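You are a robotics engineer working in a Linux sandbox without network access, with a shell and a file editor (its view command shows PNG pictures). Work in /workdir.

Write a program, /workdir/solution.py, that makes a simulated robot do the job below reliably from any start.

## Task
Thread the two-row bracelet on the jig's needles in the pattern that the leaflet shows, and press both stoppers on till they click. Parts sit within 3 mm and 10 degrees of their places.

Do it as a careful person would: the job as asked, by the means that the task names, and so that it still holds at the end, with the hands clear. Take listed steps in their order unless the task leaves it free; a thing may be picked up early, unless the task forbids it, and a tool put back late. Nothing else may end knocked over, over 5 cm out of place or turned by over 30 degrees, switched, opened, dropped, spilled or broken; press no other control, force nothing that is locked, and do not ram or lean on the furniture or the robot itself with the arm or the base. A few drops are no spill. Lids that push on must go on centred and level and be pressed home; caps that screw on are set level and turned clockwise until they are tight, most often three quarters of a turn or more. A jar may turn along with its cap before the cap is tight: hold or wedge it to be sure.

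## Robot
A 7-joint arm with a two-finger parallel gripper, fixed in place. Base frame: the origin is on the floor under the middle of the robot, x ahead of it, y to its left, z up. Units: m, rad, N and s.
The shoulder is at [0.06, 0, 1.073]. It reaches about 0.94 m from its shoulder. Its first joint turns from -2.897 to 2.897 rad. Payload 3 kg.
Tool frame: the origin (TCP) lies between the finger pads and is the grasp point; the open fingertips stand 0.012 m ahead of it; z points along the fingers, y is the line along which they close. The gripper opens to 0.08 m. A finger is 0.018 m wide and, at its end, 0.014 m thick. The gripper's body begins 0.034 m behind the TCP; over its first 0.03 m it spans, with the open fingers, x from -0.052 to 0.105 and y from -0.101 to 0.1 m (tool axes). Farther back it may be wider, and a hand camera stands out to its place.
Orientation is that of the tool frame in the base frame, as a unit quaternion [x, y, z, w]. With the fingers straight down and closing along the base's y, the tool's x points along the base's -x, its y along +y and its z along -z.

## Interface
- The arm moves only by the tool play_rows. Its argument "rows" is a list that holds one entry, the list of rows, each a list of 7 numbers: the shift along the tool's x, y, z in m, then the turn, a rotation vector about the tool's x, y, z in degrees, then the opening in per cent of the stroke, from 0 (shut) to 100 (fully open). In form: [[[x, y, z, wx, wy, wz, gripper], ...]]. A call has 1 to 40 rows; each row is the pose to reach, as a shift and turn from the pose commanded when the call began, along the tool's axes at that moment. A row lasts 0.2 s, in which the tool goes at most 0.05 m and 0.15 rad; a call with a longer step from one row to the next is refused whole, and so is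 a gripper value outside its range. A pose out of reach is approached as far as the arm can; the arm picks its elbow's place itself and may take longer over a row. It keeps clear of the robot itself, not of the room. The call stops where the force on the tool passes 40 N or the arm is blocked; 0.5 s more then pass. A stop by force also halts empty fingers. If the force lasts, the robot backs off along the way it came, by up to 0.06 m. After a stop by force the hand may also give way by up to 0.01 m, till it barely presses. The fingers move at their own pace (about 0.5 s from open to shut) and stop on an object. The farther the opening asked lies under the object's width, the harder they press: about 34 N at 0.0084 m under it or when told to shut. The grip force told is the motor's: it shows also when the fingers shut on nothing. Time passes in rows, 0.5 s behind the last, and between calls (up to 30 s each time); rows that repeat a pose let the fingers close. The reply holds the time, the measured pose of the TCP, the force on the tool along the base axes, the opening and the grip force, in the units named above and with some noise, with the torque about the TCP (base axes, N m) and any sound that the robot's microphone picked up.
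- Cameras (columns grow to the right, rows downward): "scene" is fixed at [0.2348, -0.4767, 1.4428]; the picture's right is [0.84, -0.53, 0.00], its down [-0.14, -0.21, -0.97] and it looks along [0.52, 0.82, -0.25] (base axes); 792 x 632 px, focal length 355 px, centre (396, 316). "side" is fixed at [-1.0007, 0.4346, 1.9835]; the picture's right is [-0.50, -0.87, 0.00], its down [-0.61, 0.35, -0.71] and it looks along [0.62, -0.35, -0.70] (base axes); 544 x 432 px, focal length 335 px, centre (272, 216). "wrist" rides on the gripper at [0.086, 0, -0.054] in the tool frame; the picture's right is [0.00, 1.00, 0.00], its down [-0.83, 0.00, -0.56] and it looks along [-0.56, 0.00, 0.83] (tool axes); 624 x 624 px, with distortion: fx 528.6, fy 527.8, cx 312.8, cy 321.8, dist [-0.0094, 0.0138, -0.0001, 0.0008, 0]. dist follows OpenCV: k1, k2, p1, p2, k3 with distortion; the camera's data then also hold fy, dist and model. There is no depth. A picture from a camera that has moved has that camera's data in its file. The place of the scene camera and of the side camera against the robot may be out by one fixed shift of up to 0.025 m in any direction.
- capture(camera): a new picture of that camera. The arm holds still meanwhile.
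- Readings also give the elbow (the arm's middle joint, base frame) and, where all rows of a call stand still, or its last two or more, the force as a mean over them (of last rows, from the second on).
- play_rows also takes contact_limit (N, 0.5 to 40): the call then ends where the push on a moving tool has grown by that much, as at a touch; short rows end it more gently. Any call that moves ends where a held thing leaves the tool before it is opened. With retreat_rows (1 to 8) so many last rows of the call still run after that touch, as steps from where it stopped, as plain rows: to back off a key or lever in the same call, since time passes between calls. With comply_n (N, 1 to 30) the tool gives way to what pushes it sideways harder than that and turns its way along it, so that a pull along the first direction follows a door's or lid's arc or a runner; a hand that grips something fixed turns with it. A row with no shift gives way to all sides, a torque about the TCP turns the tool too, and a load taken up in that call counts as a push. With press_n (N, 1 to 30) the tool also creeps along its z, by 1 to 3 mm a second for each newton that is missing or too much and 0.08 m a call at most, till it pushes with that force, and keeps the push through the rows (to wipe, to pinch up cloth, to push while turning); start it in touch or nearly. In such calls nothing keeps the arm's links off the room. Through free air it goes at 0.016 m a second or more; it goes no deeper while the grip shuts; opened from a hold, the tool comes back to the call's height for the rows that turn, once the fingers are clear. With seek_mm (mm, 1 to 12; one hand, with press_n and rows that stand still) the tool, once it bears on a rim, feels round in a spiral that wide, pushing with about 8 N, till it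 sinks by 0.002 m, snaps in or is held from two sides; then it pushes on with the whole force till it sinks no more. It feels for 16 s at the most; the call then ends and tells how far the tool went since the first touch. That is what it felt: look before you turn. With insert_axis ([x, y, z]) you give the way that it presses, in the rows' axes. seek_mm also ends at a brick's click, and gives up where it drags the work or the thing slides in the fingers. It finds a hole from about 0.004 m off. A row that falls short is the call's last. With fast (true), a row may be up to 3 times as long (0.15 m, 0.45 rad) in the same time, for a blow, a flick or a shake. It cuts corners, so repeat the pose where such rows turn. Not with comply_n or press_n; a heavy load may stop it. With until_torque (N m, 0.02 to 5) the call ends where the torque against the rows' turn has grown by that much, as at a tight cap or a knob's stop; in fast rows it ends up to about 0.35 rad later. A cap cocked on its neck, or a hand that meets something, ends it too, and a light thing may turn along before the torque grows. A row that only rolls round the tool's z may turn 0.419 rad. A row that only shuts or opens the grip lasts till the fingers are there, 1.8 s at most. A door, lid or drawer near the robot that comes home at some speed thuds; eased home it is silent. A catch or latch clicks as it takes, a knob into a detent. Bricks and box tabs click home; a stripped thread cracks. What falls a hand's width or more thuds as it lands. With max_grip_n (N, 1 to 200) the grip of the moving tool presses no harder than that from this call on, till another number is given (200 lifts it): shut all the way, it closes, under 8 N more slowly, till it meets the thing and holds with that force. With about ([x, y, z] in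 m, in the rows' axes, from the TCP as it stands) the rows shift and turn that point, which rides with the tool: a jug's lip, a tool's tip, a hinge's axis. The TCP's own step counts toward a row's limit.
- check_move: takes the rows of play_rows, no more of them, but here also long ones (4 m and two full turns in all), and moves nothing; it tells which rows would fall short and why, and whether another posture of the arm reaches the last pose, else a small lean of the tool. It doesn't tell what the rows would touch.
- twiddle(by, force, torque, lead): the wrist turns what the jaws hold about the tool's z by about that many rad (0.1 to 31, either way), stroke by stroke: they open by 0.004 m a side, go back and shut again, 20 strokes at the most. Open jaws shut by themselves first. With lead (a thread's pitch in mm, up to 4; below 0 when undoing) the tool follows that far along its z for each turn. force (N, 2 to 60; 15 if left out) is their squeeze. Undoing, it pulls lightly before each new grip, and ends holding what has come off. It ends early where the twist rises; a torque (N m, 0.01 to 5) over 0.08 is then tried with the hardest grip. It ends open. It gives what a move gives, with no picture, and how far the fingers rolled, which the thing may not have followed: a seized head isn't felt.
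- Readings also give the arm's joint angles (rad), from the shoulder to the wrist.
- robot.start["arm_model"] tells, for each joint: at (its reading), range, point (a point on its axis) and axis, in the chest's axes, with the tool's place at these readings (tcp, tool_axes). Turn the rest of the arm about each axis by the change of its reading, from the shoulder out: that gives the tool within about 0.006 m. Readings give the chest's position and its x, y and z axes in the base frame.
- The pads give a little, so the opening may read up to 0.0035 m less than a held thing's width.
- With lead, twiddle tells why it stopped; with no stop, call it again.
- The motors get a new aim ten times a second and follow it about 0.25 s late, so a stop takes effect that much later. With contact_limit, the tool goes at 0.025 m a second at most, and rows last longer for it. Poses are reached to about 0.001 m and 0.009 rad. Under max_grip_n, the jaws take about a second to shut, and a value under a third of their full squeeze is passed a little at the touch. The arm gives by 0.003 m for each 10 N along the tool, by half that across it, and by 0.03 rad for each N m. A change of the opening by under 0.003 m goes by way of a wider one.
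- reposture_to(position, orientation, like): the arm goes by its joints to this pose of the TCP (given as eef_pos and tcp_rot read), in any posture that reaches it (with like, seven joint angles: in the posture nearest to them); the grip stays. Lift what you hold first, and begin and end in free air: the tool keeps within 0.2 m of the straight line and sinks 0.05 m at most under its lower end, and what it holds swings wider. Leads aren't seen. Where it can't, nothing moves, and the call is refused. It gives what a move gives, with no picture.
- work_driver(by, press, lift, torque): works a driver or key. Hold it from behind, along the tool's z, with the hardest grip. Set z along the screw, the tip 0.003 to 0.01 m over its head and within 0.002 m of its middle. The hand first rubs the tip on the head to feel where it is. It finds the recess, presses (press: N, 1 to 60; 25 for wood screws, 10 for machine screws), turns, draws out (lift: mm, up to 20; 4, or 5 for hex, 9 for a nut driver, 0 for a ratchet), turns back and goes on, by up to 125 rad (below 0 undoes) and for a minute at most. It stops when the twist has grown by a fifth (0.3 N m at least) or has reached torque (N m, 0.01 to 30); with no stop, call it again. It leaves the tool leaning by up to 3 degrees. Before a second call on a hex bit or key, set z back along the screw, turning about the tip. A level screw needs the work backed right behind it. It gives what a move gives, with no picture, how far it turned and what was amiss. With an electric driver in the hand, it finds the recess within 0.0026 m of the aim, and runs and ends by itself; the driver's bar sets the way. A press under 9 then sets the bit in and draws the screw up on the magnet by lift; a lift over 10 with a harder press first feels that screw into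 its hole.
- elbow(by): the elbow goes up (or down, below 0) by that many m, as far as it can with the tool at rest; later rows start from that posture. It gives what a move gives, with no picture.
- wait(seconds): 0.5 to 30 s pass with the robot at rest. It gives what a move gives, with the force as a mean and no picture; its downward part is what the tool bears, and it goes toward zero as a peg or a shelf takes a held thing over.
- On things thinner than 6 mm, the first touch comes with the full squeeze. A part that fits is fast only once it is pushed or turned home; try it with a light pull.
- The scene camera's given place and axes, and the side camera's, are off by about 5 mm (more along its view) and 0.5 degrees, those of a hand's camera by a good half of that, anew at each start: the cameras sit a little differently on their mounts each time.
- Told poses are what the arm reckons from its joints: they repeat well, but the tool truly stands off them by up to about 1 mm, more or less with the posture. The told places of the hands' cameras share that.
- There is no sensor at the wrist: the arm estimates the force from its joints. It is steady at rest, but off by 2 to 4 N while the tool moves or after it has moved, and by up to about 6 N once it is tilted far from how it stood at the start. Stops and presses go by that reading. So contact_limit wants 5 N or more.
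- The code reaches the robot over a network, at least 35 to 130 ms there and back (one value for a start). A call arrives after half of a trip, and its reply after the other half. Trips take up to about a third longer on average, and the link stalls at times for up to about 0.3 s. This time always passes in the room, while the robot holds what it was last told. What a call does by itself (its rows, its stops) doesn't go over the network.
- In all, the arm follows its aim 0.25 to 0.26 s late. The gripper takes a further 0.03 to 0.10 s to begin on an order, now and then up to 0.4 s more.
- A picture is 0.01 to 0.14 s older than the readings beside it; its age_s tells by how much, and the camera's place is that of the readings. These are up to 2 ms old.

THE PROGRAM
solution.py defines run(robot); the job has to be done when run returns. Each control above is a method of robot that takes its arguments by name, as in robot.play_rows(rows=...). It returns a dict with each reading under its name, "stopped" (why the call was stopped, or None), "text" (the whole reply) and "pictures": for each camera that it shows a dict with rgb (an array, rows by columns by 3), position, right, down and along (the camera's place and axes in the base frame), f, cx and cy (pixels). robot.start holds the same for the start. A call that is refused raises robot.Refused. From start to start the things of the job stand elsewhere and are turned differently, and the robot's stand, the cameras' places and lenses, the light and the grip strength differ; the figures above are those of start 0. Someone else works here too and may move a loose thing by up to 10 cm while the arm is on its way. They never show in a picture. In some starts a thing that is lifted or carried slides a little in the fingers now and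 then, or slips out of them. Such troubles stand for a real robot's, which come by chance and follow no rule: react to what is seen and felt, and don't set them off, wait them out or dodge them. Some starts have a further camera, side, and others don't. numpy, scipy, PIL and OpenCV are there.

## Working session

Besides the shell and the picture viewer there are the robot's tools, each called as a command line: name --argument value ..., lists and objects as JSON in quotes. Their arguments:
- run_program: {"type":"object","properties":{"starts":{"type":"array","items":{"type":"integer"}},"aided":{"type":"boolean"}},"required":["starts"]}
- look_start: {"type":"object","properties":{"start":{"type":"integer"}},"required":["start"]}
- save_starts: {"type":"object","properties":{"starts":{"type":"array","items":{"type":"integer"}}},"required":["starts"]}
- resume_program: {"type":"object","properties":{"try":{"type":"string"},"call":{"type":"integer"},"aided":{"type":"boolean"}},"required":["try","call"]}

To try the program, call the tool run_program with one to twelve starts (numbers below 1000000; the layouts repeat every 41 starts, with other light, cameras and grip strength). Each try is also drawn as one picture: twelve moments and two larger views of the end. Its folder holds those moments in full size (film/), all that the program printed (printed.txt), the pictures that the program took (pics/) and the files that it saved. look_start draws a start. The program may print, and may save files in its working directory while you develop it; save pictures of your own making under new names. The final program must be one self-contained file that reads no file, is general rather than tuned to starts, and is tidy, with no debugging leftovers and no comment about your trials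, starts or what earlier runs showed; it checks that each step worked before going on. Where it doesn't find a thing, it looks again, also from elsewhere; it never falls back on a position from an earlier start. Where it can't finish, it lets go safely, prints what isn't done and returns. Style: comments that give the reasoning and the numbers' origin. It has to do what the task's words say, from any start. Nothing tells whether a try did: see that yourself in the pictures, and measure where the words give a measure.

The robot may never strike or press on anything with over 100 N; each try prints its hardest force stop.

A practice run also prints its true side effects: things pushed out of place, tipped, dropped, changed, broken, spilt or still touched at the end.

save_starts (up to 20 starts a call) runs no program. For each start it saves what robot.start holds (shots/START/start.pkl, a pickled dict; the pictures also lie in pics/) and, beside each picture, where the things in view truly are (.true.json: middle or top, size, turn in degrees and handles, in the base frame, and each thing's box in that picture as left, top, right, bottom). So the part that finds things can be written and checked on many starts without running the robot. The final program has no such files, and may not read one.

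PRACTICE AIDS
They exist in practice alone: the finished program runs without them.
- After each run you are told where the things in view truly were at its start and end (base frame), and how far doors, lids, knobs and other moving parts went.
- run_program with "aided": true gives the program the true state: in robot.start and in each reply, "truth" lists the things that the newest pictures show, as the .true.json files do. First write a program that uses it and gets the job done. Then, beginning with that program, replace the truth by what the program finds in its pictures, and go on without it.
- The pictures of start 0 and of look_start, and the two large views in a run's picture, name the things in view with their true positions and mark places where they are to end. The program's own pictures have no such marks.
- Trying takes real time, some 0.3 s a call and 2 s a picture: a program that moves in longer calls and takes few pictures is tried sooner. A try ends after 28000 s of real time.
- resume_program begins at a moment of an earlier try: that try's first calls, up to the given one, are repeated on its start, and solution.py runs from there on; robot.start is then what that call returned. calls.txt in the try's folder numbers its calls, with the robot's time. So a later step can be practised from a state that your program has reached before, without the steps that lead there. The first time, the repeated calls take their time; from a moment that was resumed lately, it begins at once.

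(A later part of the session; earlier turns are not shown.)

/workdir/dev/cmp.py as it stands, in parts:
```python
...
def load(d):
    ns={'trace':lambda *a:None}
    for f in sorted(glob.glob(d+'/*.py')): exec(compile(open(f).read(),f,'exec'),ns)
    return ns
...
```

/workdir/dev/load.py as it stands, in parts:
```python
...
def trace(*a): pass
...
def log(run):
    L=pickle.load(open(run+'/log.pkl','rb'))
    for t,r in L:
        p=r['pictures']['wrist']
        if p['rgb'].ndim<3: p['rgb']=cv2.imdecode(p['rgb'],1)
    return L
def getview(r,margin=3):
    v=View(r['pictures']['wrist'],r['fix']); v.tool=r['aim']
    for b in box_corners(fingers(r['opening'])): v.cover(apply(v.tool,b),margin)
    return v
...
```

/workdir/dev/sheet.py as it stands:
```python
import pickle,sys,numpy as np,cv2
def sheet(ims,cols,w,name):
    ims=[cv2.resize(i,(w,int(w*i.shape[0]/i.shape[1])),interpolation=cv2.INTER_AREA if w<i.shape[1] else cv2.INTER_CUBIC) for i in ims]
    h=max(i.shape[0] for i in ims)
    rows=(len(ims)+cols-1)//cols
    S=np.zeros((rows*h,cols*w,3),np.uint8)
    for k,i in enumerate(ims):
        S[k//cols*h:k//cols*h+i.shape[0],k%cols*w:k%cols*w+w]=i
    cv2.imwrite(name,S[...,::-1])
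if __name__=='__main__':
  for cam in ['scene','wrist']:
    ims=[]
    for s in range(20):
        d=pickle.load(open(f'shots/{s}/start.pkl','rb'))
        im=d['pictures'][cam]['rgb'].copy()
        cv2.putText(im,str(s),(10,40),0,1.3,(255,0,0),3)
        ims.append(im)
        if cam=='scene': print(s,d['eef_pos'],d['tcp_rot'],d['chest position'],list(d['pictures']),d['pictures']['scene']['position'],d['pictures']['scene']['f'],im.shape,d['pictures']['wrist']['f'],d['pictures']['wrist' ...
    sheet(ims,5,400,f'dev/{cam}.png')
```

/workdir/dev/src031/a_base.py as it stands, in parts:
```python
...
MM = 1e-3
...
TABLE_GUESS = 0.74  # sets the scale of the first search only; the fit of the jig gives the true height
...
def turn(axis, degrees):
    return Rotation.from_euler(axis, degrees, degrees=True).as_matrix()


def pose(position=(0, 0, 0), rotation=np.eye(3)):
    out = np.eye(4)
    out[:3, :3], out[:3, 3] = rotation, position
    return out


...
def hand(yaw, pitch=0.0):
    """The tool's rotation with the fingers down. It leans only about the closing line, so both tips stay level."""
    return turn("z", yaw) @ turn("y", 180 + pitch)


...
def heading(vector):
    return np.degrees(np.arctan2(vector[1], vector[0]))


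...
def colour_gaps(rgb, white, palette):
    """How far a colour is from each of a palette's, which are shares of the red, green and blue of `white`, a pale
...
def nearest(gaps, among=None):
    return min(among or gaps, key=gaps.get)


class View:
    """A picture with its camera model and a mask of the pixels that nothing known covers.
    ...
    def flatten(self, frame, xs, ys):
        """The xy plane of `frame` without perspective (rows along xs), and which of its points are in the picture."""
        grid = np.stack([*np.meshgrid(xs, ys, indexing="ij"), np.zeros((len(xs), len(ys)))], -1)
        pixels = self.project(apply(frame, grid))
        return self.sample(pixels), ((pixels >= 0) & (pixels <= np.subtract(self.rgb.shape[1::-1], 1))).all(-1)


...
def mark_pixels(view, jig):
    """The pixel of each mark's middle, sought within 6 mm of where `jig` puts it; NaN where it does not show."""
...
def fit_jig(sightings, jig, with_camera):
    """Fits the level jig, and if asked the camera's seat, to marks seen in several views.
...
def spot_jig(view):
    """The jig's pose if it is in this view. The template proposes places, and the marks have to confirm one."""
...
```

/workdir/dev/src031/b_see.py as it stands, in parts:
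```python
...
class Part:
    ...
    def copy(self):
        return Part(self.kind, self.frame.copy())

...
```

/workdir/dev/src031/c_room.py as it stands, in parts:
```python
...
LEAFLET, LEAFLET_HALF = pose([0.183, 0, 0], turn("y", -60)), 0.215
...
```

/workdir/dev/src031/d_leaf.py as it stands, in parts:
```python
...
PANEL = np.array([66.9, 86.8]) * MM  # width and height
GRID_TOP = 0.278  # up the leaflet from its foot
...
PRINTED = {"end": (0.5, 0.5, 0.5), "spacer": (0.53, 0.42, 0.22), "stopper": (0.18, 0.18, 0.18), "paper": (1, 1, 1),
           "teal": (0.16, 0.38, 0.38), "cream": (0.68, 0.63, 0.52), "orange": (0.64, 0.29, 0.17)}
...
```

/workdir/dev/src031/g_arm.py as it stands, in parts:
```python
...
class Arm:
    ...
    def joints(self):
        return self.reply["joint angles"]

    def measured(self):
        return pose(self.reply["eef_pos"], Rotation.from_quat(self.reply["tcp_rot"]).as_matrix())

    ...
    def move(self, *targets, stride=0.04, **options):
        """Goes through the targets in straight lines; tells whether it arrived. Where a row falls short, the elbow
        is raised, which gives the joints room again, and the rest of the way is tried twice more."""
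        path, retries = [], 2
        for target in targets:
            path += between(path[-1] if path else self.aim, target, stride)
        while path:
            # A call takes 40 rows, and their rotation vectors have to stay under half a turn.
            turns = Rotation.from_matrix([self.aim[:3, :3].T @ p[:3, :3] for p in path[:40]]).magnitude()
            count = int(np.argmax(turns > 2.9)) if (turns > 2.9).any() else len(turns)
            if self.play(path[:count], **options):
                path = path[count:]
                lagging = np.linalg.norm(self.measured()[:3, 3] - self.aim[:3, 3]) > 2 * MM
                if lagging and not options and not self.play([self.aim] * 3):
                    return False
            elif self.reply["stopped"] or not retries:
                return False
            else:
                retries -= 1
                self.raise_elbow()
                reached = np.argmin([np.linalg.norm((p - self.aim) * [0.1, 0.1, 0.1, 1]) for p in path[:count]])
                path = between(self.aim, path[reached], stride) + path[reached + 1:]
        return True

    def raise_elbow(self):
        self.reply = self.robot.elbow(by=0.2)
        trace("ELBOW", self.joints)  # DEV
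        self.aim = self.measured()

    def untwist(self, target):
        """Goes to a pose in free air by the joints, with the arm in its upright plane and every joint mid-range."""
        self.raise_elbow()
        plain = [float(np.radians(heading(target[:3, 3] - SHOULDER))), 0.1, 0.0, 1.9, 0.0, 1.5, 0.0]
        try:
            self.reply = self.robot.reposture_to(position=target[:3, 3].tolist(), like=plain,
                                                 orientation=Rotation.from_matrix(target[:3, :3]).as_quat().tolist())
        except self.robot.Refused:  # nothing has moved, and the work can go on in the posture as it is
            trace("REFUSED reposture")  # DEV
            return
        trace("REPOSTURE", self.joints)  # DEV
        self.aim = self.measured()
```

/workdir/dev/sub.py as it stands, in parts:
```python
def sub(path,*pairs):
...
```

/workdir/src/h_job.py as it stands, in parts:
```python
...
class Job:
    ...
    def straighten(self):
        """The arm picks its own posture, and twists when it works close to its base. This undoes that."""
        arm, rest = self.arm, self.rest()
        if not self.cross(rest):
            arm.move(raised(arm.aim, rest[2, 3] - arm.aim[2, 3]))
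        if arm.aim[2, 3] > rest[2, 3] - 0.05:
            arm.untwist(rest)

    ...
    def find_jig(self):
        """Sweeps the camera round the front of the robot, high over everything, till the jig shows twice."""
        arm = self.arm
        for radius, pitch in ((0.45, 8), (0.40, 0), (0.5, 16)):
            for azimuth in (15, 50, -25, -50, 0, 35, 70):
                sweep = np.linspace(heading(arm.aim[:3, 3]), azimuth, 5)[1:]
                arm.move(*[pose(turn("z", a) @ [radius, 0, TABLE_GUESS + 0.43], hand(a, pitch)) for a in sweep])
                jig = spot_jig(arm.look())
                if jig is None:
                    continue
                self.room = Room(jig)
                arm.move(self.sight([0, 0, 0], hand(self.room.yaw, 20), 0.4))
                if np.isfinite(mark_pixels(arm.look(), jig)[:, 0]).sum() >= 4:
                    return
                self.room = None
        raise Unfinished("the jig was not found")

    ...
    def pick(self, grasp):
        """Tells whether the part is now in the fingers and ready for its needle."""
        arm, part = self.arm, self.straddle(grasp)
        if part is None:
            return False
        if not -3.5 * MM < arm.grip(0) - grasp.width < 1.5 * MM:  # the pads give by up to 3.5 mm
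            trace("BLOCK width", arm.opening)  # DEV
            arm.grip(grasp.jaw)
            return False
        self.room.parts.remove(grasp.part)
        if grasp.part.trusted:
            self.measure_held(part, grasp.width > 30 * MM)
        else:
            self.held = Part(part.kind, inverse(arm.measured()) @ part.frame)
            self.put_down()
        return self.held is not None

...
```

```bash
cd /workdir; cat src/c_room.py; python - <<'E'
import json,glob,pickle,numpy as np
np.set_printoptions(precision=2,suppress=True,linewidth=200)
for s in list(range(28))+[86,89]:
    T={}
    for c in ['scene','wrist','side']:
        try:
            for t in json.load(open(f'shots/{s}/pics/000_{c}.true.json'))['things']: T[t['name']]=t
        except Exception as e: pass
    j=[t for n,t in T.items() if 'jig' in n]
    st=pickle.load(open(f'shots/{s}/start.pkl','rb'))
    print(s,np.array(st['eef_pos']),[(np.array(t['centre']),t.get('turn')) for t in j][:1])
E
```

```text
# ---------------------------------------------------------------------------------------------------------------------
# The hand, the arm and what stands in their way

def boxes(*spans):
    """Middles and half sizes of boxes, each given as its x, y and z spans in mm."""
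    spans = np.array(spans, float).reshape(-1, 3, 2) * MM
    return spans.mean(2), (spans[..., 1] - spans[..., 0]) / 2


# The hand in the tool frame, from the robot's description and pictures of it: palm (two boxes), its bulge, the camera
# and its bracket, and the wrist behind (two boxes).
BODY = boxes([-24, 24, -102, 102, -64, -34], [-33, 33, -104, 104, -105, -64], [-53, -30, -30, 30, -100, -45],
             [62, 96, -20, 20, -80, -43], [30, 106, -20, 20, -100, -58], [-46, 46, -95, 95, -160, -100],
             [-50, 50, -50, 50, -270, -160])
# From the arm model: the wrist's centre lies this far behind the TCP and this far to the side of the tool's axis.
WRIST_BACK, WRIST_ASIDE = 0.207, 0.088
UPPER_ARM, STRETCHED, FOLDED = 0.327, 0.716, 0.21  # the last two: from the shoulder to the wrist's centre
# The jig is screwed to a corner table. In its frame the walls meet at x = WALL, at 45 degrees each, the table ends at
# x = FRONT, and the leaflet leans back behind the jig.
WALL, FRONT = 0.615, -0.198
LEAFLET, LEAFLET_HALF = pose([0.183, 0, 0], turn("y", -60)), 0.215
TRAY, TRAY_FLOOR = np.array([180, 260]) * MM, 4 * MM
TRAVEL = 0.215  # the TCP's height at which the fingers and a held part clear the needle tips by over 20 mm
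CARRY = 0.048  # and at which they clear the tray rims and the loose parts


def fingers(jaw, sweep=0.0):
    """Tips and roots of the fingers at this opening, with the room that each takes while closing by `sweep`."""
    half = jaw / 2 / MM
    return boxes(*[[-x, x, *sorted((side * (half - sweep / MM), side * (half + thick))), back, front]
                   for side in (-1, 1) for x, thick, back, front in ((9, 14, -10, 12), (11, 27, -36, -10))])


def box_gap(solid, points):
    """Each point's distance from the nearest box; negative inside."""
    over = abs(points[..., None, :] - solid[0]) - solid[1]
    return (np.linalg.norm(np.maximum(over, 0), axis=-1) + np.minimum(over.max(-1), 0)).min(-1)


def box_corners(solid):
    return np.array([middle + corners(2 * half) for middle, half in zip(*solid)])


def into(frames, points):
    return (points - frames[:, None, :3, 3]) @ frames[:, :3, :3]


def out_of(frames, points):
    return points @ frames[:, :3, :3].transpose(0, 2, 1) + frames[:, None, :3, 3]


def rectangle(size, height, spacing):
    """Points round a level rectangle."""
    a, b = size[:2] / 2
    ends = np.array([[a, b], [-a, b], [-a, -b], [a, -b], [a, b]])
    points = np.concatenate([np.linspace(p, q, int(np.linalg.norm(q - p) / spacing) + 2)
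                             for p, q in zip(ends, ends[1:])])
    return np.c_[points, np.full(len(points), height)]


def wrist(frames):
    """For tool poses, with the elbow up: the wrist's centre, and the direction from it to the tool's axis."""
    along = frames[:, :3, 2]
    joint = frames[:, :3, 3] - WRIST_BACK * along
    line = joint - SHOULDER
    span = np.linalg.norm(line, axis=1, keepdims=True)
    share = 0.42  # by the links' lengths, the elbow stands over about this share of the way to the wrist
    elbow = SHOULDER + share * line + np.sqrt(np.maximum(UPPER_ARM ** 2 - (share * span) ** 2, 0)) * UP
    aside = joint - elbow
    aside -= (aside * along).sum(1, keepdims=True) * along
    # With forearm and tool nearly in line the direction is undefined, and the arm keeps it pointing outward.
    flat = line * [1, 1, 0]
    aside += 0.3 * flat * ((aside * flat).sum(1, keepdims=True) < 0.03 * span)
    aside -= (aside * along).sum(1, keepdims=True) * along
    aside /= np.linalg.norm(aside, axis=1, keepdims=True)
    return joint - WRIST_ASIDE * aside, aside


def reach_margin(frames):
    """How far tool poses are from a stretched arm, a folded arm and the last joint's end (166 degrees either way, of
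    which 160 are used; a degree counts as a millimetre)."""
    centre, aside = wrist(frames)
    span = np.linalg.norm(centre - SHOULDER, axis=1)
    roll = np.degrees(np.arctan2((aside * frames[:, :3, 1]).sum(1), -(aside * frames[:, :3, 0]).sum(1)))
    return np.minimum.reduce([STRETCHED - span, span - FOLDED, (160 - abs(wrap(roll + 45))) * MM])


class Room:
    """What is known of the table. `white` is the mat's colour, `stack` the height of what has been threaded, and
    `toppled` holds the kinds of part that have fallen or been set down, and so may lie any way up."""

    def __init__(self, jig, white=None):
        self.jig, self.white, self.trays, self.parts = jig, white, [], []
        self.stack, self.toppled = STACK_FOOT, set()

    @property
    def table(self):
        return self.jig[2, 3]

    @property
    def yaw(self):
        return heading(self.jig[:3, 0])

    def local(self, points):
        return apply(inverse(self.jig), points)

    def off_jig(self, frame):
        """The level distance from the needles."""
        return np.linalg.norm(self.local(frame[:3, 3])[:2])

    def floor(self, point):
        """The height of what a part at this place rests on."""
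        if (abs(self.local(point)[:2]) < PLATE[:2] / 2).all():
            return self.table + PLATE[2]
        inside = any((abs(apply(inverse(tray), point)[:2]) < TRAY / 2).all() for tray in self.trays)
        return self.table + TRAY_FLOOR * inside

    def wall_gap(self, points):
        """The distance from the walls and the leaflet."""
        local = self.local(points)
        sheet = np.maximum(apply(inverse(LEAFLET), local)[..., 2], abs(local[..., 1]) - LEAFLET_HALF)
        return np.minimum((WALL - local[..., 0] - abs(local[..., 1])) / np.sqrt(2), sheet)

    def hand_wall_gap(self, frames):
        """The same for the hand. The palm's rim is added, as the leaflet's edge could pass between its corners."""
        points = np.r_[box_corners(BODY).reshape(-1, 3), rectangle(np.array([66, 208]) * MM, -0.05, 0.03)]
        return self.wall_gap(out_of(frames, points)).min(1)

    def obstacles(self, without=None):
        """All that stands on the table, as middles and radii of balls."""
        spacing = 4 * MM
        heights = np.arange(STACK_FOOT, NEEDLE_TIP + spacing, spacing)
        needles = np.array([[0, y, z] for y in (-PITCH / 2, PITCH / 2) for z in heights])
        threaded = needles[:, 2] < self.stack + BEAD_SIZE[2]  # one bead of the next pair may be on already
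        bar_ends = np.array([[x * MM, y * MM, z] for x in (-4, 4) for y in (-17, 17)
                             for z in heights[heights < self.stack]]).reshape(-1, 3)
        groups = [(apply(self.jig, needles), np.where(threaded, 9 * MM, 2 * MM)), (apply(self.jig, bar_ends), 3.5 * MM)]
        groups += [(apply(self.jig, rectangle(size - spacing, height, spacing)), spacing / 2) for size, height in
                   ((BLOCK, STACK_FOOT - spacing / 2), (PLATE, PLATE[2] - spacing / 2), (PLATE, PLATE[2] / 2))]
        groups += [(apply(tray, rectangle(TRAY, 5.5 * MM, spacing)), 3.5 * MM) for tray in self.trays]
        for part in self.parts:
            if part is not without and part.kind in BARS:
                groups += [(apply(part.frame, rectangle(part.size, z, spacing)), 0.0)
                           for z in part.size[2] * np.array([-0.5, 0, 0.5])]
            elif part is not without:
                groups.append((part.at[None], 9 * MM if part.kind != "stopper" else 8.5 * MM))
        return (np.concatenate([points for points, _ in groups]),
                np.concatenate([np.broadcast_to(radii, len(points)) for points, radii in groups]))

    def body_gap(self, frames, without=None):
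        """The least gap between the hand (without its fingers) and anything else, for each tool pose."""
        points, radii = self.obstacles(without)
        lowest = out_of(frames, box_corners(BODY).reshape(-1, 3))[..., 2].min(1) - self.table
        near = points[:, 2] + radii > self.table + lowest.min() - 0.02
        near &= np.linalg.norm(points[:, None, :2] - frames[:, :2, 3], axis=-1).min(1) < 0.25
        gap = np.minimum(self.hand_wall_gap(frames), lowest)
        if near.any():
            gap = np.minimum(gap, (box_gap(BODY, into(frames, points[near])) - radii[near]).min(1))
        # The wrist's housing, a drum 0.2 m long and 0.11 m thick, can come down as far as the needle tips.
        centre, aside = wrist(frames)
        axis = np.cross(frames[:, :3, 2], aside)
        for y in (-PITCH / 2, PITCH / 2):
            offset = apply(self.jig, [0, y, NEEDLE_TIP + 4 * MM]) - centre
            slide = np.clip((offset * axis).sum(1, keepdims=True), -0.1, 0.1)
            gap = np.minimum(gap, np.linalg.norm(offset - slide * axis, axis=1) - 0.055)
        return gap


def find_trays(views, jig, white):
    """The trays' poses, from their blue felt. Each spot of the table is voted on, mostly by the steepest view."""
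    xs, ys = np.arange(-0.19, 0.18, MM), np.arange(-0.56, 0.56, MM)
    votes, looks = np.zeros((2, len(xs), len(ys)))
    grid = apply(jig, np.stack([*np.meshgrid(xs, ys, indexing="ij"), np.full(votes.shape, 6 * MM)], -1))
    for view in views:
        pixels, rays = view.project(grid), grid - view.frame[:3, 3]
        weight = view.free(pixels) * (rays[..., 2] / np.linalg.norm(rays, axis=-1)) ** 40
        shares = (view.sample(pixels) + 4) / (white + 4)
        votes += weight * (shares[..., 2] > 1.083 * shares[..., 0])  # bluer than the mat
        looks += weight
    felt = (votes > looks / 2) & (WALL - 0.03 - xs[:, None] - abs(ys) > 0)  # the grey walls would pass too
    labels, count = ndimage.label(ndimage.binary_opening(felt, np.ones((9, 9))))
    trays = []
    for index in range(1, count + 1):
        patch = (labels == index).astype(np.uint8)
        if 0.6 < patch.sum() * MM ** 2 / TRAY.prod() < 1.2:
            (column, row), _, angle = cv2.minAreaRect(cv2.findNonZero(patch))
            trays.append(jig @ pose([xs[0] + row * MM, ys[0] + column * MM, 0], turn("z", -wrap(angle, 90))))
    return trays
0 [0.48 0.08 1.16] []
1 [0.35 0.16 1.16] []
2 [-0.07  0.5   1.14] []
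3 [ 0.45 -0.18  1.16] []
4 [0.3  0.41 1.11] []
5 [0.42 0.03 1.14] []
6 [0.19 0.45 1.12] []
7 [ 0.45 -0.12  1.15] []
8 [-0.1   0.44  1.16] []
9 [ 0.47 -0.09  1.09] []
10 [0.39 0.34 1.15] []
11 [0.14 0.42 1.09] []
12 [0.48 0.09 1.15] []
13 [0.31 0.4  1.08] []
14 [0.44 0.21 1.08] []
15 [0.4  0.18 1.09] []
16 [0.33 0.36 1.11] []
17 [0.43 0.22 1.08] []
18 [0.01 0.47 1.12] []
19 [ 0.31 -0.43  1.07] []
20 [0.16 0.49 1.06] []
21 [0.41 0.25 1.09] []
22 [0.53 0.01 1.07] []
23 [ 0.48 -0.04  1.12] []
24 [0.2  0.33 1.07] []
25 [0.18 0.36 1.06] []
26 [0.32 0.36 1.16] []
27 [ 0.48 -0.21  1.1 ] []
86 [-0.15  0.35  1.1 ] []
89 [ 0.5  -0.07  1.06] []
```

```bash
cd /workdir; python - <<'E'
import json,glob,pickle,numpy as np
np.set_printoptions(precision=2,suppress=True,linewidth=200)
d=json.load(open('shots/86/pics/000_scene.true.json'))
print(d.keys()); print([ (k,str(v)[:50]) for k,v in d['things'][0].items()])
print(sorted(set(t['name'] for t in d['things'])))
E
grep -h '^jig' runs/03[23]_*/trace.txt | awk '{print $2,$3,$4,$5,$6}' | cut -c1-40 | tr '\n' ';'
```

```text
dict_keys(['time_s', 'things'])
[('name', 'end bar'), ('centre', '[0.396, 0.324, 0.745]'), ('size', '[0.039, 0.014, 0.01]'), ('yaw', '85.0'), ('tilt', '0'), ('foot_top_z', '[0.74, 0.75]'), ('box', '[347, 300, 352, 309]')]
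['bead stopper', 'cream barrel bead', 'end bar', 'orange barrel bead', 'spacer bar', 'teal barrel bead']
[ 0.5 -0.07 0.74] -0.1390174378686488;[0.43 0.21 0.74] -0.48257418621324183 0.;[0.5 0.14 0.74] 0.013323903715658444 0.3;[0.61 0.04 0.74] 0.3160260142872557 0.43;[0.5 0.14 0.74] -0.1458251575637459 0.22;[0.64 0.07 0.74] -0.052073795064304776 0;[0.61 0.04 0.74] 0.247128116965378 0.303;[ 0.51 -0.21 0.74] -44.98195584816488;[0.4 0.51 0.74] 45.28043534847109 0.3131;[0.57 0.07 0.74] -0.008956299920860398 0;[0.35 0.46 0.74] 44.98067135144893 0.311;[0.61 0.04 0.74] -0.10713131529812286 0.;[0.5 0.28 0.74] 0.010961005560834274 0.2;[0.36 0.46 0.74] 45.27010397180211 0.373;[ 0.41 -0.41 0.74] -45.32682995216997;[0.26 0.46 0.74] 45.126774906923885 0.32;[ 0.51 -0.21 0.74] -44.85066373344638;[0.54 0.04 0.74] -0.2156828851039967 0.3;[0.57 0.14 0.74] 0.16069616981906584 0.3;[0.54 0.04 0.74] 0.31831716255036496 0.4;[0.36 0.46 0.74] 44.978325830028254 0.39;[0.61 0.04 0.74] 0.36256124953293445 0.4;[ 0.5 -0.07 0.74] 0.2182434995377849;
```

```bash
cd /workdir; ls shots/86/pics; python - <<'E'
import cv2,numpy as np
a=cv2.imread('shots/86/pics/000_scene.png'); b=cv2.imread('shots/86/pics/000_side.png')
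b=cv2.resize(b,(int(b.shape[1]*a.shape[0]/b.shape[0]),a.shape[0]))
cv2.imwrite('dev/a.png',np.hstack([a,b]))
E
```

```text
000_scene.json
000_scene.png
000_scene.true.json
000_side.json
000_side.png
000_side.true.json
000_wrist.json
000_wrist.png
000_wrist.true.json
```

View /workdir/dev/a.png

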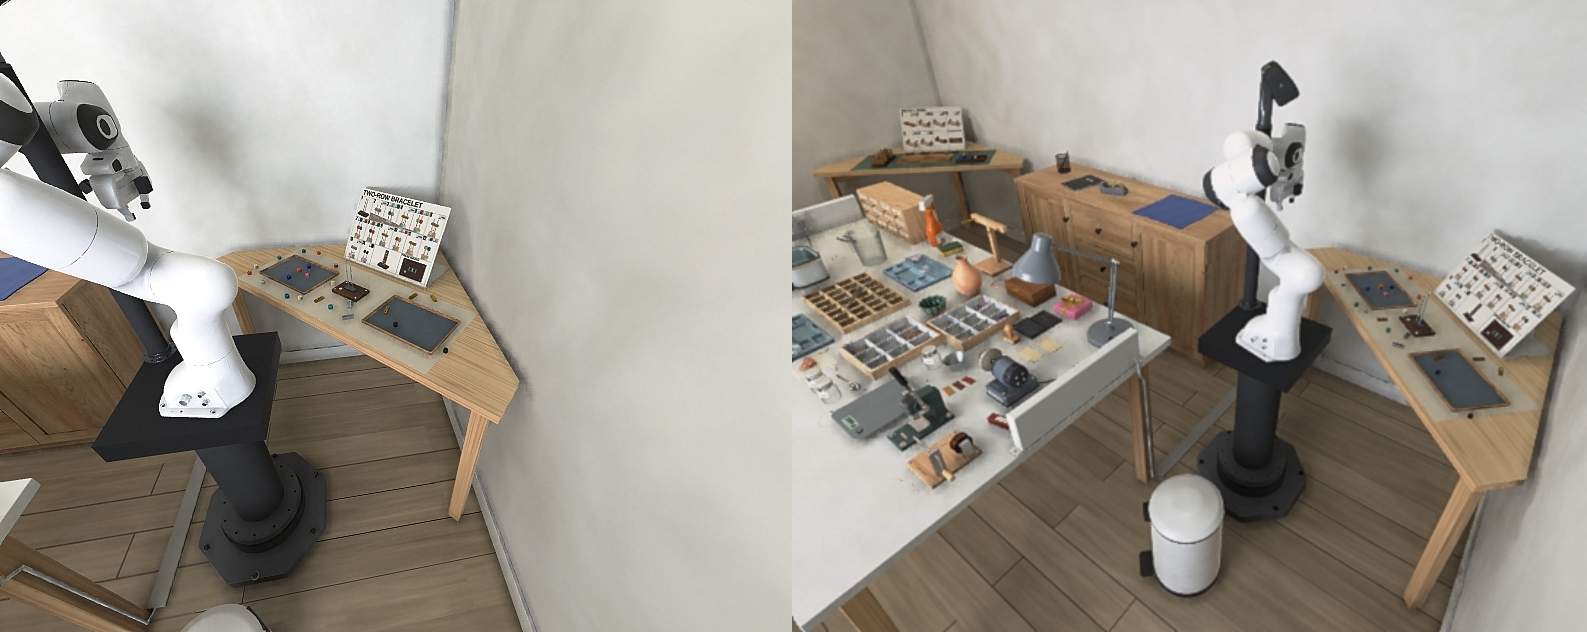

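save_starts --starts '[98,99,100,101,102,103,104,105,106,107,108,109,123,124,125,126,127,128,129,130]'

```text
shots/98: start.pkl, pics/000_scene.true.json, pics/000_wrist.true.json, pics/000_side.true.json
shots/99: start.pkl, pics/000_scene.true.json, pics/000_wrist.true.json, pics/000_side.true.json
shots/100: start.pkl, pics/000_scene.true.json, pics/000_wrist.true.json, pics/000_side.true.json
shots/101: start.pkl, pics/000_scene.true.json, pics/000_wrist.true.json, pics/000_side.true.json
shots/102: start.pkl, pics/000_scene.true.json, pics/000_wrist.true.json, pics/000_side.true.json
shots/103: start.pkl, pics/000_scene.true.json, pics/000_wrist.true.json, pics/000_side.true.json
shots/104: start.pkl, pics/000_scene.true.json, pics/000_wrist.true.json, pics/000_side.true.json
shots/105: start.pkl, pics/000_scene.true.json, pics/000_wrist.true.json, pics/000_side.true.json
shots/106: start.pkl, pics/000_scene.true.json, pics/000_wrist.true.json, pics/000_side.true.json
shots/107: start.pkl, pics/000_scene.true.json, pics/000_wrist.true.json, pics/000_side.true.json
shots/108: start.pkl, pics/000_scene.true.json, pics/000_wrist.true.json, pics/000_side.true.json
shots/109: start.pkl, pics/000_scene.true.json, pics/000_wrist.true.json, pics/000_side.true.json
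shots/123: start.pkl, pics/000_scene.true.json, pics/000_wrist.true.json, pics/000_side.true.json
shots/124: start.pkl, pics/000_scene.true.json, pics/000_wrist.true.json, pics/000_side.true.json
shots/125: start.pkl, pics/000_scene.true.json, pics/000_wrist.true.json, pics/000_side.true.json
shots/126: start.pkl, pics/000_scene.true.json, pics/000_wrist.true.json, pics/000_side.true.json
shots/127: start.pkl, pics/000_scene.true.json, pics/000_wrist.true.json, pics/000_side.true.json
shots/128: start.pkl, pics/000_scene.true.json, pics/000_wrist.true.json, pics/000_side.true.json
shots/129: start.pkl, pics/000_scene.true.json, pics/000_wrist.true.json, pics/000_side.true.json
shots/130: start.pkl, pics/000_scene.true.json, pics/000_wrist.true.json, pics/000_side.true.json
```

save_starts --starts '[131,132,133,134,135,136,137,138,139,140,141,142,143,144,145,146,147,148,149,150]'

```text
shots/131: start.pkl, pics/000_scene.true.json, pics/000_wrist.true.json, pics/000_side.true.json
shots/132: start.pkl, pics/000_scene.true.json, pics/000_wrist.true.json, pics/000_side.true.json
shots/133: start.pkl, pics/000_scene.true.json, pics/000_wrist.true.json, pics/000_side.true.json
shots/134: start.pkl, pics/000_scene.true.json, pics/000_wrist.true.json, pics/000_side.true.json
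shots/135: start.pkl, pics/000_scene.true.json, pics/000_wrist.true.json, pics/000_side.true.json
shots/136: start.pkl, pics/000_scene.true.json, pics/000_wrist.true.json, pics/000_side.true.json
shots/137: start.pkl, pics/000_scene.true.json, pics/000_wrist.true.json, pics/000_side.true.json
shots/138: start.pkl, pics/000_scene.true.json, pics/000_wrist.true.json, pics/000_side.true.json
shots/139: start.pkl, pics/000_scene.true.json, pics/000_wrist.true.json, pics/000_side.true.json
shots/140: start.pkl, pics/000_scene.true.json, pics/000_wrist.true.json, pics/000_side.true.json
shots/141: start.pkl, pics/000_scene.true.json, pics/000_wrist.true.json, pics/000_side.true.json
shots/142: start.pkl, pics/000_scene.true.json, pics/000_wrist.true.json, pics/000_side.true.json
shots/143: start.pkl, pics/000_scene.true.json, pics/000_wrist.true.json, pics/000_side.true.json
shots/144: start.pkl, pics/000_scene.true.json, pics/000_wrist.true.json, pics/000_side.true.json
shots/145: start.pkl, pics/000_scene.true.json, pics/000_wrist.true.json, pics/000_side.true.json
shots/146: start.pkl, pics/000_scene.true.json, pics/000_wrist.true.json, pics/000_side.true.json
shots/147: start.pkl, pics/000_scene.true.json, pics/000_wrist.true.json, pics/000_side.true.json
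shots/148: start.pkl, pics/000_scene.true.json, pics/000_wrist.true.json, pics/000_side.true.json
shots/149: start.pkl, pics/000_scene.true.json, pics/000_wrist.true.json, pics/000_side.true.json
shots/150: start.pkl, pics/000_scene.true.json, pics/000_wrist.true.json, pics/000_side.true.json
```

save_starts --starts '[164,165,166,167,168,169,170,171,172,173,174,175,176,177,178,179,180,181,182,183]'

```text
shots/164: start.pkl, pics/000_scene.true.json, pics/000_wrist.true.json, pics/000_side.true.json
shots/165: start.pkl, pics/000_scene.true.json, pics/000_wrist.true.json, pics/000_side.true.json
shots/166: start.pkl, pics/000_scene.true.json, pics/000_wrist.true.json, pics/000_side.true.json
shots/167: start.pkl, pics/000_scene.true.json, pics/000_wrist.true.json, pics/000_side.true.json
shots/168: start.pkl, pics/000_scene.true.json, pics/000_wrist.true.json, pics/000_side.true.json
shots/169: start.pkl, pics/000_scene.true.json, pics/000_wrist.true.json, pics/000_side.true.json
shots/170: start.pkl, pics/000_scene.true.json, pics/000_wrist.true.json, pics/000_side.true.json
shots/171: start.pkl, pics/000_scene.true.json, pics/000_wrist.true.json, pics/000_side.true.json
shots/172: start.pkl, pics/000_scene.true.json, pics/000_wrist.true.json, pics/000_side.true.json
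shots/173: start.pkl, pics/000_scene.true.json, pics/000_wrist.true.json, pics/000_side.true.json
shots/174: start.pkl, pics/000_scene.true.json, pics/000_wrist.true.json, pics/000_side.true.json
shots/175: start.pkl, pics/000_scene.true.json, pics/000_wrist.true.json, pics/000_side.true.json
shots/176: start.pkl, pics/000_scene.true.json, pics/000_wrist.true.json, pics/000_side.true.json
shots/177: start.pkl, pics/000_scene.true.json, pics/000_wrist.true.json, pics/000_side.true.json
shots/178: start.pkl, pics/000_scene.true.json, pics/000_wrist.true.json, pics/000_side.true.json
shots/179: start.pkl, pics/000_scene.true.json, pics/000_wrist.true.json, pics/000_side.true.json
shots/180: start.pkl, pics/000_scene.true.json, pics/000_wrist.true.json, pics/000_side.true.json
shots/181: start.pkl, pics/000_scene.true.json, pics/000_wrist.true.json, pics/000_side.true.json
shots/182: start.pkl, pics/000_scene.true.json, pics/000_wrist.true.json, pics/000_side.true.json
shots/183: start.pkl, pics/000_scene.true.json, pics/000_wrist.true.json, pics/000_side.true.json
```

save_starts --starts '[184,185,186,187,188,189,190,191,205,206,207,208,209,210,211,212,213,214,215,216]'

```text
shots/184: start.pkl, pics/000_scene.true.json, pics/000_wrist.true.json, pics/000_side.true.json
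shots/185: start.pkl, pics/000_scene.true.json, pics/000_wrist.true.json, pics/000_side.true.json
shots/186: start.pkl, pics/000_scene.true.json, pics/000_wrist.true.json, pics/000_side.true.json
shots/187: start.pkl, pics/000_scene.true.json, pics/000_wrist.true.json, pics/000_side.true.json
shots/188: start.pkl, pics/000_scene.true.json, pics/000_wrist.true.json, pics/000_side.true.json
shots/189: start.pkl, pics/000_scene.true.json, pics/000_wrist.true.json, pics/000_side.true.json
shots/190: start.pkl, pics/000_scene.true.json, pics/000_wrist.true.json, pics/000_side.true.json
shots/191: start.pkl, pics/000_scene.true.json, pics/000_wrist.true.json, pics/000_side.true.json
shots/205: start.pkl, pics/000_scene.true.json, pics/000_wrist.true.json, pics/000_side.true.json
shots/206: start.pkl, pics/000_scene.true.json, pics/000_wrist.true.json, pics/000_side.true.json
shots/207: start.pkl, pics/000_scene.true.json, pics/000_wrist.true.json, pics/000_side.true.json
shots/208: start.pkl, pics/000_scene.true.json, pics/000_wrist.true.json, pics/000_side.true.json
shots/209: start.pkl, pics/000_scene.true.json, pics/000_wrist.true.json, pics/000_side.true.json
shots/210: start.pkl, pics/000_scene.true.json, pics/000_wrist.true.json, pics/000_side.true.json
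shots/211: start.pkl, pics/000_scene.true.json, pics/000_wrist.true.json, pics/000_side.true.json
shots/212: start.pkl, pics/000_scene.true.json, pics/000_wrist.true.json, pics/000_side.true.json
shots/213: start.pkl, pics/000_scene.true.json, pics/000_wrist.true.json, pics/000_side.true.json
shots/214: start.pkl, pics/000_scene.true.json, pics/000_wrist.true.json, pics/000_side.true.json
shots/215: start.pkl, pics/000_scene.true.json, pics/000_wrist.true.json, pics/000_side.true.json
shots/216: start.pkl, pics/000_scene.true.json, pics/000_wrist.true.json, pics/000_side.true.json
```

save_starts --starts '[217,218,219,220,221,222,223,224,225,226,227,228,229,230,231,232,246,247,248,249]'

```text
shots/217: start.pkl, pics/000_scene.true.json, pics/000_wrist.true.json, pics/000_side.true.json
shots/218: start.pkl, pics/000_scene.true.json, pics/000_wrist.true.json, pics/000_side.true.json
shots/219: start.pkl, pics/000_scene.true.json, pics/000_wrist.true.json, pics/000_side.true.json
shots/220: start.pkl, pics/000_scene.true.json, pics/000_wrist.true.json, pics/000_side.true.json
shots/221: start.pkl, pics/000_scene.true.json, pics/000_wrist.true.json, pics/000_side.true.json
shots/222: start.pkl, pics/000_scene.true.json, pics/000_wrist.true.json, pics/000_side.true.json
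shots/223: start.pkl, pics/000_scene.true.json, pics/000_wrist.true.json, pics/000_side.true.json
shots/224: start.pkl, pics/000_scene.true.json, pics/000_wrist.true.json, pics/000_side.true.json
shots/225: start.pkl, pics/000_scene.true.json, pics/000_wrist.true.json, pics/000_side.true.json
shots/226: start.pkl, pics/000_scene.true.json, pics/000_wrist.true.json, pics/000_side.true.json
shots/227: start.pkl, pics/000_scene.true.json, pics/000_wrist.true.json, pics/000_side.true.json
shots/228: start.pkl, pics/000_scene.true.json, pics/000_wrist.true.json, pics/000_side.true.json
shots/229: start.pkl, pics/000_scene.true.json, pics/000_wrist.true.json, pics/000_side.true.json
shots/230: start.pkl, pics/000_scene.true.json, pics/000_wrist.true.json, pics/000_side.true.json
shots/231: start.pkl, pics/000_scene.true.json, pics/000_wrist.true.json, pics/000_side.true.json
shots/232: start.pkl, pics/000_scene.true.json, pics/000_wrist.true.json, pics/000_side.true.json
shots/246: start.pkl, pics/000_scene.true.json, pics/000_wrist.true.json, pics/000_side.true.json
shots/247: start.pkl, pics/000_scene.true.json, pics/000_wrist.true.json, pics/000_side.true.json
shots/248: start.pkl, pics/000_scene.true.json, pics/000_wrist.true.json, pics/000_side.true.json
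shots/249: start.pkl, pics/000_scene.true.json, pics/000_wrist.true.json, pics/000_side.true.json
```

```bash
cd /workdir; cat > dev/startposes.py <<'E'
import pickle,glob,numpy as np,os,re
np.set_printoptions(precision=2,suppress=True,linewidth=200)
rows=[]
for d in sorted(glob.glob('shots/*'),key=lambda s:int(s.split('/')[1])):
    s=pickle.load(open(d+'/start.pkl','rb')); n=int(d.split('/')[1])
    p=np.array(s['eef_pos']); j=np.array(s['joint angles']); im=np.asarray(s['pictures']['wrist']['rgb']).astype(float)
    import cv2
    g=im.mean(-1); noise=np.median(abs(g-cv2.medianBlur(g.astype(np.float32),3)))
    rows.append((n,np.degrees(np.arctan2(p[1],p[0]-.06)),np.hypot(p[0]-.06,p[1]),p[2],j,np.percentile(im[:400].reshape(-1,3),90,axis=0),(im[:400]>250).mean((0,1)),noise))
print('twisted / far')
for r in rows:
    if abs(r[4][2])>0.2 or r[1]>95 or r[1]<-55 or r[2]<0.33: print(r[0],'az %.0f r %.2f z %.2f'%r[1:4],r[4])
print('exposure')
for r in sorted(rows,key=lambda r:-r[5].mean())[:14]+sorted(rows,key=lambda r:-r[5].mean())[-8:]: print(r[0],r[5],r[6],round(r[7],2))
print('89',[ (r[5],r[6]) for r in rows if r[0]==89])
E
python dev/startposes.py
```

```text
twisted / far
2 az 105 r 0.52 z 1.14 [ 0.72 -0.24  1.03  2.03  0.22  1.25  1.66]
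8 az 110 r 0.46 z 1.16 [ 1.62 -0.31  0.27  2.16  0.08  1.28  1.86]
18 az 96 r 0.47 z 1.12 [ 0.85 -0.36  0.76  2.22  0.26  1.2   1.48]
19 az -60 r 0.50 z 1.07 [-1.02 -0.14 -0.03  2.24 -0.01  1.04 -1.05]
27 az -26 r 0.46 z 1.10 [ 0.11 -0.32 -0.52  2.29 -0.17  1.13 -0.32]
86 az 120 r 0.41 z 1.10 [ 1.11 -0.7   0.84  2.42  0.53  1.28  1.65]
100 az 58 r 0.35 z 1.16 [ 0.21 -0.83  0.6   2.43  0.43  1.46  0.58]
101 az -18 r 0.32 z 1.15 [-0.14 -0.77 -0.14  2.55 -0.1   1.36 -0.21]
125 az 103 r 0.48 z 1.12 [ 0.92 -0.36  0.8   2.21  0.28  1.2   1.58]
133 az -27 r 0.32 z 1.08 [-0.24 -0.74 -0.2   2.72 -0.15  1.16 -0.34]
136 az 97 r 0.49 z 1.07 [ 0.52 -0.4   1.09  2.25  0.39  1.11  1.39]
143 az 3 r 0.32 z 1.16 [ 0.08 -0.78 -0.02  2.52 -0.02  1.4   0.07]
146 az 46 r 0.42 z 1.08 [ 1.14 -0.43 -0.32  2.47 -0.15  1.09  0.92]
150 az -57 r 0.45 z 1.10 [-0.04 -0.5  -0.85  2.31 -0.4   1.21 -0.67]
165 az -17 r 0.47 z 1.11 [-0.04 -0.26 -0.24  2.25 -0.07  1.14 -0.24]
171 az -65 r 0.43 z 1.12 [-1.1  -0.4  -0.02  2.35 -0.01  1.19 -1.12]
182 az 106 r 0.48 z 1.14 [ 1.11 -0.34  0.67  2.18  0.22  1.23  1.68]
183 az -57 r 0.51 z 1.09 [-0.94 -0.14 -0.06  2.19 -0.01  1.09 -0.99]
187 az 14 r 0.33 z 1.11 [ 0.32 -0.74 -0.07  2.64 -0.05  1.24  0.28]
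209 az 102 r 0.51 z 1.08 [ 1.03 -0.17  0.71  2.2   0.13  1.08  1.67]
213 az 114 r 0.51 z 1.10 [ 1.64 -0.15  0.34  2.15  0.06  1.14  1.95]
214 az -52 r 0.40 z 1.12 [-0.38 -0.54 -0.46  2.42 -0.24  1.22 -0.69]
216 az -15 r 0.49 z 1.10 [ 0.15 -0.22 -0.39  2.21 -0.09  1.14 -0.19]
218 az 107 r 0.42 z 1.06 [ 1.36 -0.42  0.48  2.49  0.22  1.04  1.69]
220 az -33 r 0.49 z 1.15 [ 0.21 -0.31 -0.71  2.12 -0.21  1.26 -0.41]
223 az 98 r 0.50 z 1.14 [ 0.63 -0.35  0.96  2.09  0.3   1.27  1.47]
247 az 53 r 0.35 z 1.16 [ 0.01 -0.88  0.67  2.42  0.5   1.49  0.43]
248 az 87 r 0.52 z 1.12 [ 1.24 -0.11  0.27  2.07  0.03  1.18  1.5 ]
249 az -4 r 0.32 z 1.06 [ 0.09 -0.72 -0.15  2.74 -0.11  1.12  0.03]
exposure
89 [255. 224. 182.] [0.22 0.04 0.03] 0.33
102 [222. 221. 217.] [0. 0. 0.] 0.33
137 [244. 226. 188.] [0.04 0.   0.  ] 1.0
109 [237. 222. 186.] [0.01 0.01 0.  ] 0.67
171 [234. 216. 187.] [0.02 0.01 0.01] 0.33
226 [232. 215. 187.] [0. 0. 0.] 0.67
20 [236. 214. 183.] [0.01 0.   0.  ] 1.0
214 [231. 219. 183.] [0.01 0.   0.  ] 0.33
180 [234. 212. 181.] [0.01 0.01 0.  ] 0.67
10 [225. 211. 184.] [0. 0. 0.] 0.33
136 [224. 215. 181.] [0. 0. 0.] 0.67
144 [227. 211. 182.] [0. 0. 0.] 0.33
8 [241. 207. 169.] [0.06 0.   0.  ] 1.0
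3 [234. 206. 174.] [0. 0. 0.] 0.67
103 [155. 151. 137.] [0. 0. 0.] 1.0
183 [153. 145. 136.] [0. 0. 0.] 0.33
22 [165. 150. 113.] [0. 0. 0.] 1.0
190 [166. 140. 114.] [0. 0. 0.] 0.33
98 [167. 137. 102.] [0. 0. 0.] 0.67
21 [144. 135. 122.] [0. 0. 0.] 0.33
215 [157. 135. 107.] [0. 0. 0.] 0.67
0 [140. 136. 117.] [0. 0. 0.] 1.0
89 [(array([255., 224., 182.]), array([0.22, 0.04, 0.03]))]
```

```bash
cd /workdir; cat > /tmp/p.py <<'E'
exec(open('dev/sub.py').read())
sub('g_arm.py',('''        self.raise_elbow()
        plain =''','''        plain ='''))
sub('h_job.py',('''            arm.untwist(rest)''','''            arm.raise_elbow()
            arm.untwist(rest)'''),
('''                sweep = np.linspace(heading(arm.aim[:3, 3]), azimuth, 5)[1:]
                arm.move(*[pose(turn("z", a) @ [radius, 0, TABLE_GUESS + 0.43], hand(a, pitch)) for a in sweep])
''','''                sweep = [pose(turn("z", a) @ [radius, 0, TABLE_GUESS + 0.43], hand(a, pitch))
                         for a in np.linspace(heading(arm.aim[:3, 3]), azimuth, 5)[1:]]
                twisted = abs(arm.joints[2]) > 0.3  # rows could then wind the elbow round the robot's own mast
                arm.move(*sweep[2:] if twisted and arm.untwist(sweep[1]) else sweep)
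'''))
sub('g_arm.py',('''        """Goes to a pose in free air by the joints, with the arm in its upright plane and every joint mid-range."""''',
'''        """Goes to a pose in free air by the joints, with the arm in its upright plane and every joint mid-range.
        Tells whether the robot has found a way."""'''),
('''            return
        trace("REPOSTURE", self.joints)  # DEV
        self.aim = self.measured()''','''            return False
        trace("REPOSTURE", self.joints)  # DEV
        self.aim = self.measured()
        return True'''))
E
python /tmp/p.py; cat dev/calcheck.py; cat dev/surcheck.py
```

```text
exec(open('dev/load.py').read())
from multiprocessing import Pool
def one(run):
    L=log(run)
    se=[r for t,r in L if t=='search']; cal=[r for t,r in L if t=='cal']
    if len(cal)<9: return None
    out=[]
    rng=np.random.default_rng(int(run.split('start')[1]))
    for trial in range(3):
        err=np.eye(4) if trial==0 else pose(rng.normal(0,2*MM,3),Rotation.from_rotvec(rng.normal(0,0.004,3)).as_matrix())
        def mk(r,fix):
            v=View(r['pictures']['wrist'],np.eye(4)); v.told=v.told@err; v.frame=v.told@fix; return v
        jig=spot_jig(mk(se[-2],np.eye(4)))
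        if jig is None: out.append('nojig'); continue
        fix=np.eye(4); S=[]
        for r in cal:
            v=mk(r,fix); S.append((v,mark_pixels(v,jig)))
            jig,fix,miss=fit_jig(S,jig,True)
        c1=''.join(str(int(np.isfinite(m[:,0]).sum())) for _,m in S); j1,f1,m1=jig,fix,miss
        for v,_ in S: v.frame=v.told@fix
        S=[(v,mark_pixels(v,jig)) for v,_ in S]
        jig,fix,miss=fit_jig(S,jig,True)
        c2=''.join(str(int(np.isfinite(m[:,0]).sum())) for _,m in S)
        tot=err@fix
        out.append(f"{c1} {m1:.2f} {c2} {miss:.2f} d={np.linalg.norm(j1[:3,3]-jig[:3,3])*1e3:.2f}"+(f" fix={tot[:3,3]*1e3} {np.degrees(Rotation.from_matrix(tot[:3,:3]).as_rotvec())} z={jig[2,3]*1e3:.1f}" if trial==0 else ''))
    return run[5:]+' '+' | '.join(out)
with Pool(6) as p:
    for o in p.imap(one,sys.argv[1:]):
        if o: print(o)
exec(open('dev/load.py').read())
from multiprocessing import Pool
def one(run):
    L=pickle.load(open(run+'/log.pkl','rb')); room=getroom(L)
    def V(r):
        p=r['pictures']['wrist']; p['rgb']=cv2.imdecode(p['rgb'],1); return getview(r,10)
    steps=read_leaflet(V([r for t,r in L if t=='leaf'][-1]),room.jig)
    rs=[]
    for t,r in L:
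        if t.startswith('sur'): rs.append(r)
        elif rs: break
    vs=[V(r) for r in rs]; trays=find_trays(vs,room.jig,room.white)
    for v in vs: update_parts(v,room)
    cnt={k:sum(p.kind==k for p in room.parts) for k in COLOURS if k!='plate'}
    T={tuple(x['centre']):x for r in rs for x in r.get('truth',[])}.values()
    miss=[(x['name'],(room.local(x['centre'])*1e3).round()) for x in T if any(k in x['name'].split() for k in cnt) and not any(p.kind in x['name'] and np.linalg.norm(p.at-x['centre'])<0.004 for p in room.parts)]
    return run,len(trays),steps and ''.join(a[0]+b[0] for a,b in steps),list(cnt.values()),miss
if __name__=='__main__':
    with Pool(2) as P:
        for r in P.map(one,sys.argv[1:]): print(*r)
```

```bash
cd /workdir; cat > dev/leaf89.py <<'E'
exec(open('dev/load.py').read())
def getjig(L):
    se=[r for t,r in L if t=='search']; cal=[r for t,r in L if t=='cal']
    jig=spot_jig(View(se[-2]['pictures']['wrist'],np.eye(4)))
    S=[(v,mark_pixels(v,jig)) for v in (View(r['pictures']['wrist'],cal[-1]['fix']) for r in cal)]
    return fit_jig(S,jig,True)[0]
if __name__=='__main__':
    L=log(sys.argv[1]); jig=getjig(L); ims=[]
    for t,r in L:
        if t!='leaf': continue
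        view=getview(r)
        step, top, left = 0.5 * MM, GRID_TOP + 0.04, 0.25
        flat, _ = view.flatten(jig @ LEAFLET, np.arange(top, -0.02, -step), np.arange(left, -left, -step))
        ink = cv2.morphologyEx(np.log(flat.mean(-1) + 4), cv2.MORPH_BLACKHAT, np.ones((9, 9)))
        down, across = np.median(ink, 1), np.median(ink, 0)
        grids = [left / step + shift + scale * PANEL[0] / step * np.arange(-3, 4) for shift in range(-45, 46) for scale in np.arange(0.96, 1.04, 0.004)]
        columns = max(grids, key=lambda lines: np.interp(lines, np.arange(len(across)), across).sum())
        rows = 40 + down[40:120].argmax() + np.arange(3) * np.diff(columns).mean() * PANEL[1] / PANEL[0]
        print(columns,rows)
        im=flat.astype(np.uint8).copy()
        for panel in range(1,14):
            o=[]
            for below,aside in ((40,-7.2),(41.5,6.8),(35,26)):
                spot = (columns[panel % 6:][:2].mean() + aside * MM / step, rows[panel // 6] + below * MM / step)
                o.append(np.median(cv2.getRectSubPix(flat, (11, 11), spot), (0, 1))); cv2.circle(im,(int(spot[0]),int(spot[1])),6,(255,0,255),1)
            if not ims: print(panel,*[x.round() for x in o],[(nearest(g),round(min(g.values()),2)) for g in (colour_gaps(c,o[2],PRINTED) for c in o[:2])])
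        ims.append(im)
    cv2.imwrite('dev/a.png',ims[0][...,::-1])
E
python dev/leaf89.py runs/033_start89
```

```text
[ 96.6 230.4 364.2 498.  631.8 765.6 899.4] [ 84.  257.6 431.2]
1 [163. 152. 141.] [164. 152. 140.] [255. 255. 255.] [('end', np.float64(0.12)), ('cream', np.float64(0.11))]
2 [ 50. 108.  98.] [211. 179. 133.] [255. 255. 255.] [('teal', np.float64(0.18)), ('cream', np.float64(0.13))]
3 [166. 119.  57.] [166. 119.  56.] [255. 255. 255.] [('spacer', np.float64(0.11)), ('spacer', np.float64(0.12))]
4 [200. 167. 125.] [195.  79.  42.] [255. 255. 255.] [('cream', np.float64(0.13)), ('orange', np.float64(0.11))]
5 [167. 120.  56.] [169. 120.  56.] [255. 255. 255.] [('spacer', np.float64(0.13)), ('spacer', np.float64(0.13))]
6 [216.  88.  46.] [ 53. 121. 110.] [255. 255. 255.] [('orange', np.float64(0.13)), ('teal', np.float64(0.15))]
7 [ 53. 116. 104.] [213.  87.  46.] [255. 255. 255.] [('teal', np.float64(0.17)), ('orange', np.float64(0.12))]
8 [172. 123.  59.] [170. 122.  58.] [255. 255. 255.] [('spacer', np.float64(0.12)), ('spacer', np.float64(0.12))]
9 [200.  81.  43.] [214. 180. 134.] [255. 255. 255.] [('orange', np.float64(0.11)), ('cream', np.float64(0.14))]
10 [165. 119.  55.] [169. 121.  58.] [255. 255. 255.] [('spacer', np.float64(0.13)), ('spacer', np.float64(0.12))]
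11 [207. 175. 130.] [ 50. 111. 101.] [255. 255. 255.] [('cream', np.float64(0.13)), ('teal', np.float64(0.16))]
12 [164. 152. 141.] [163. 151. 139.] [255. 255. 255.] [('cream', np.float64(0.11)), ('cream', np.float64(0.11))]
13 [59. 53. 52.] [59. 54. 53.] [255. 255. 254.] [('stopper', np.float64(0.11)), ('stopper', np.float64(0.11))]
[ 96.6 230.4 364.2 498.  631.8 765.6 899.4] [ 85.  258.6 432.2]
[ 95.6 229.4 363.2 497.  630.8 764.6 898.4] [ 84.  257.6 431.2]
```

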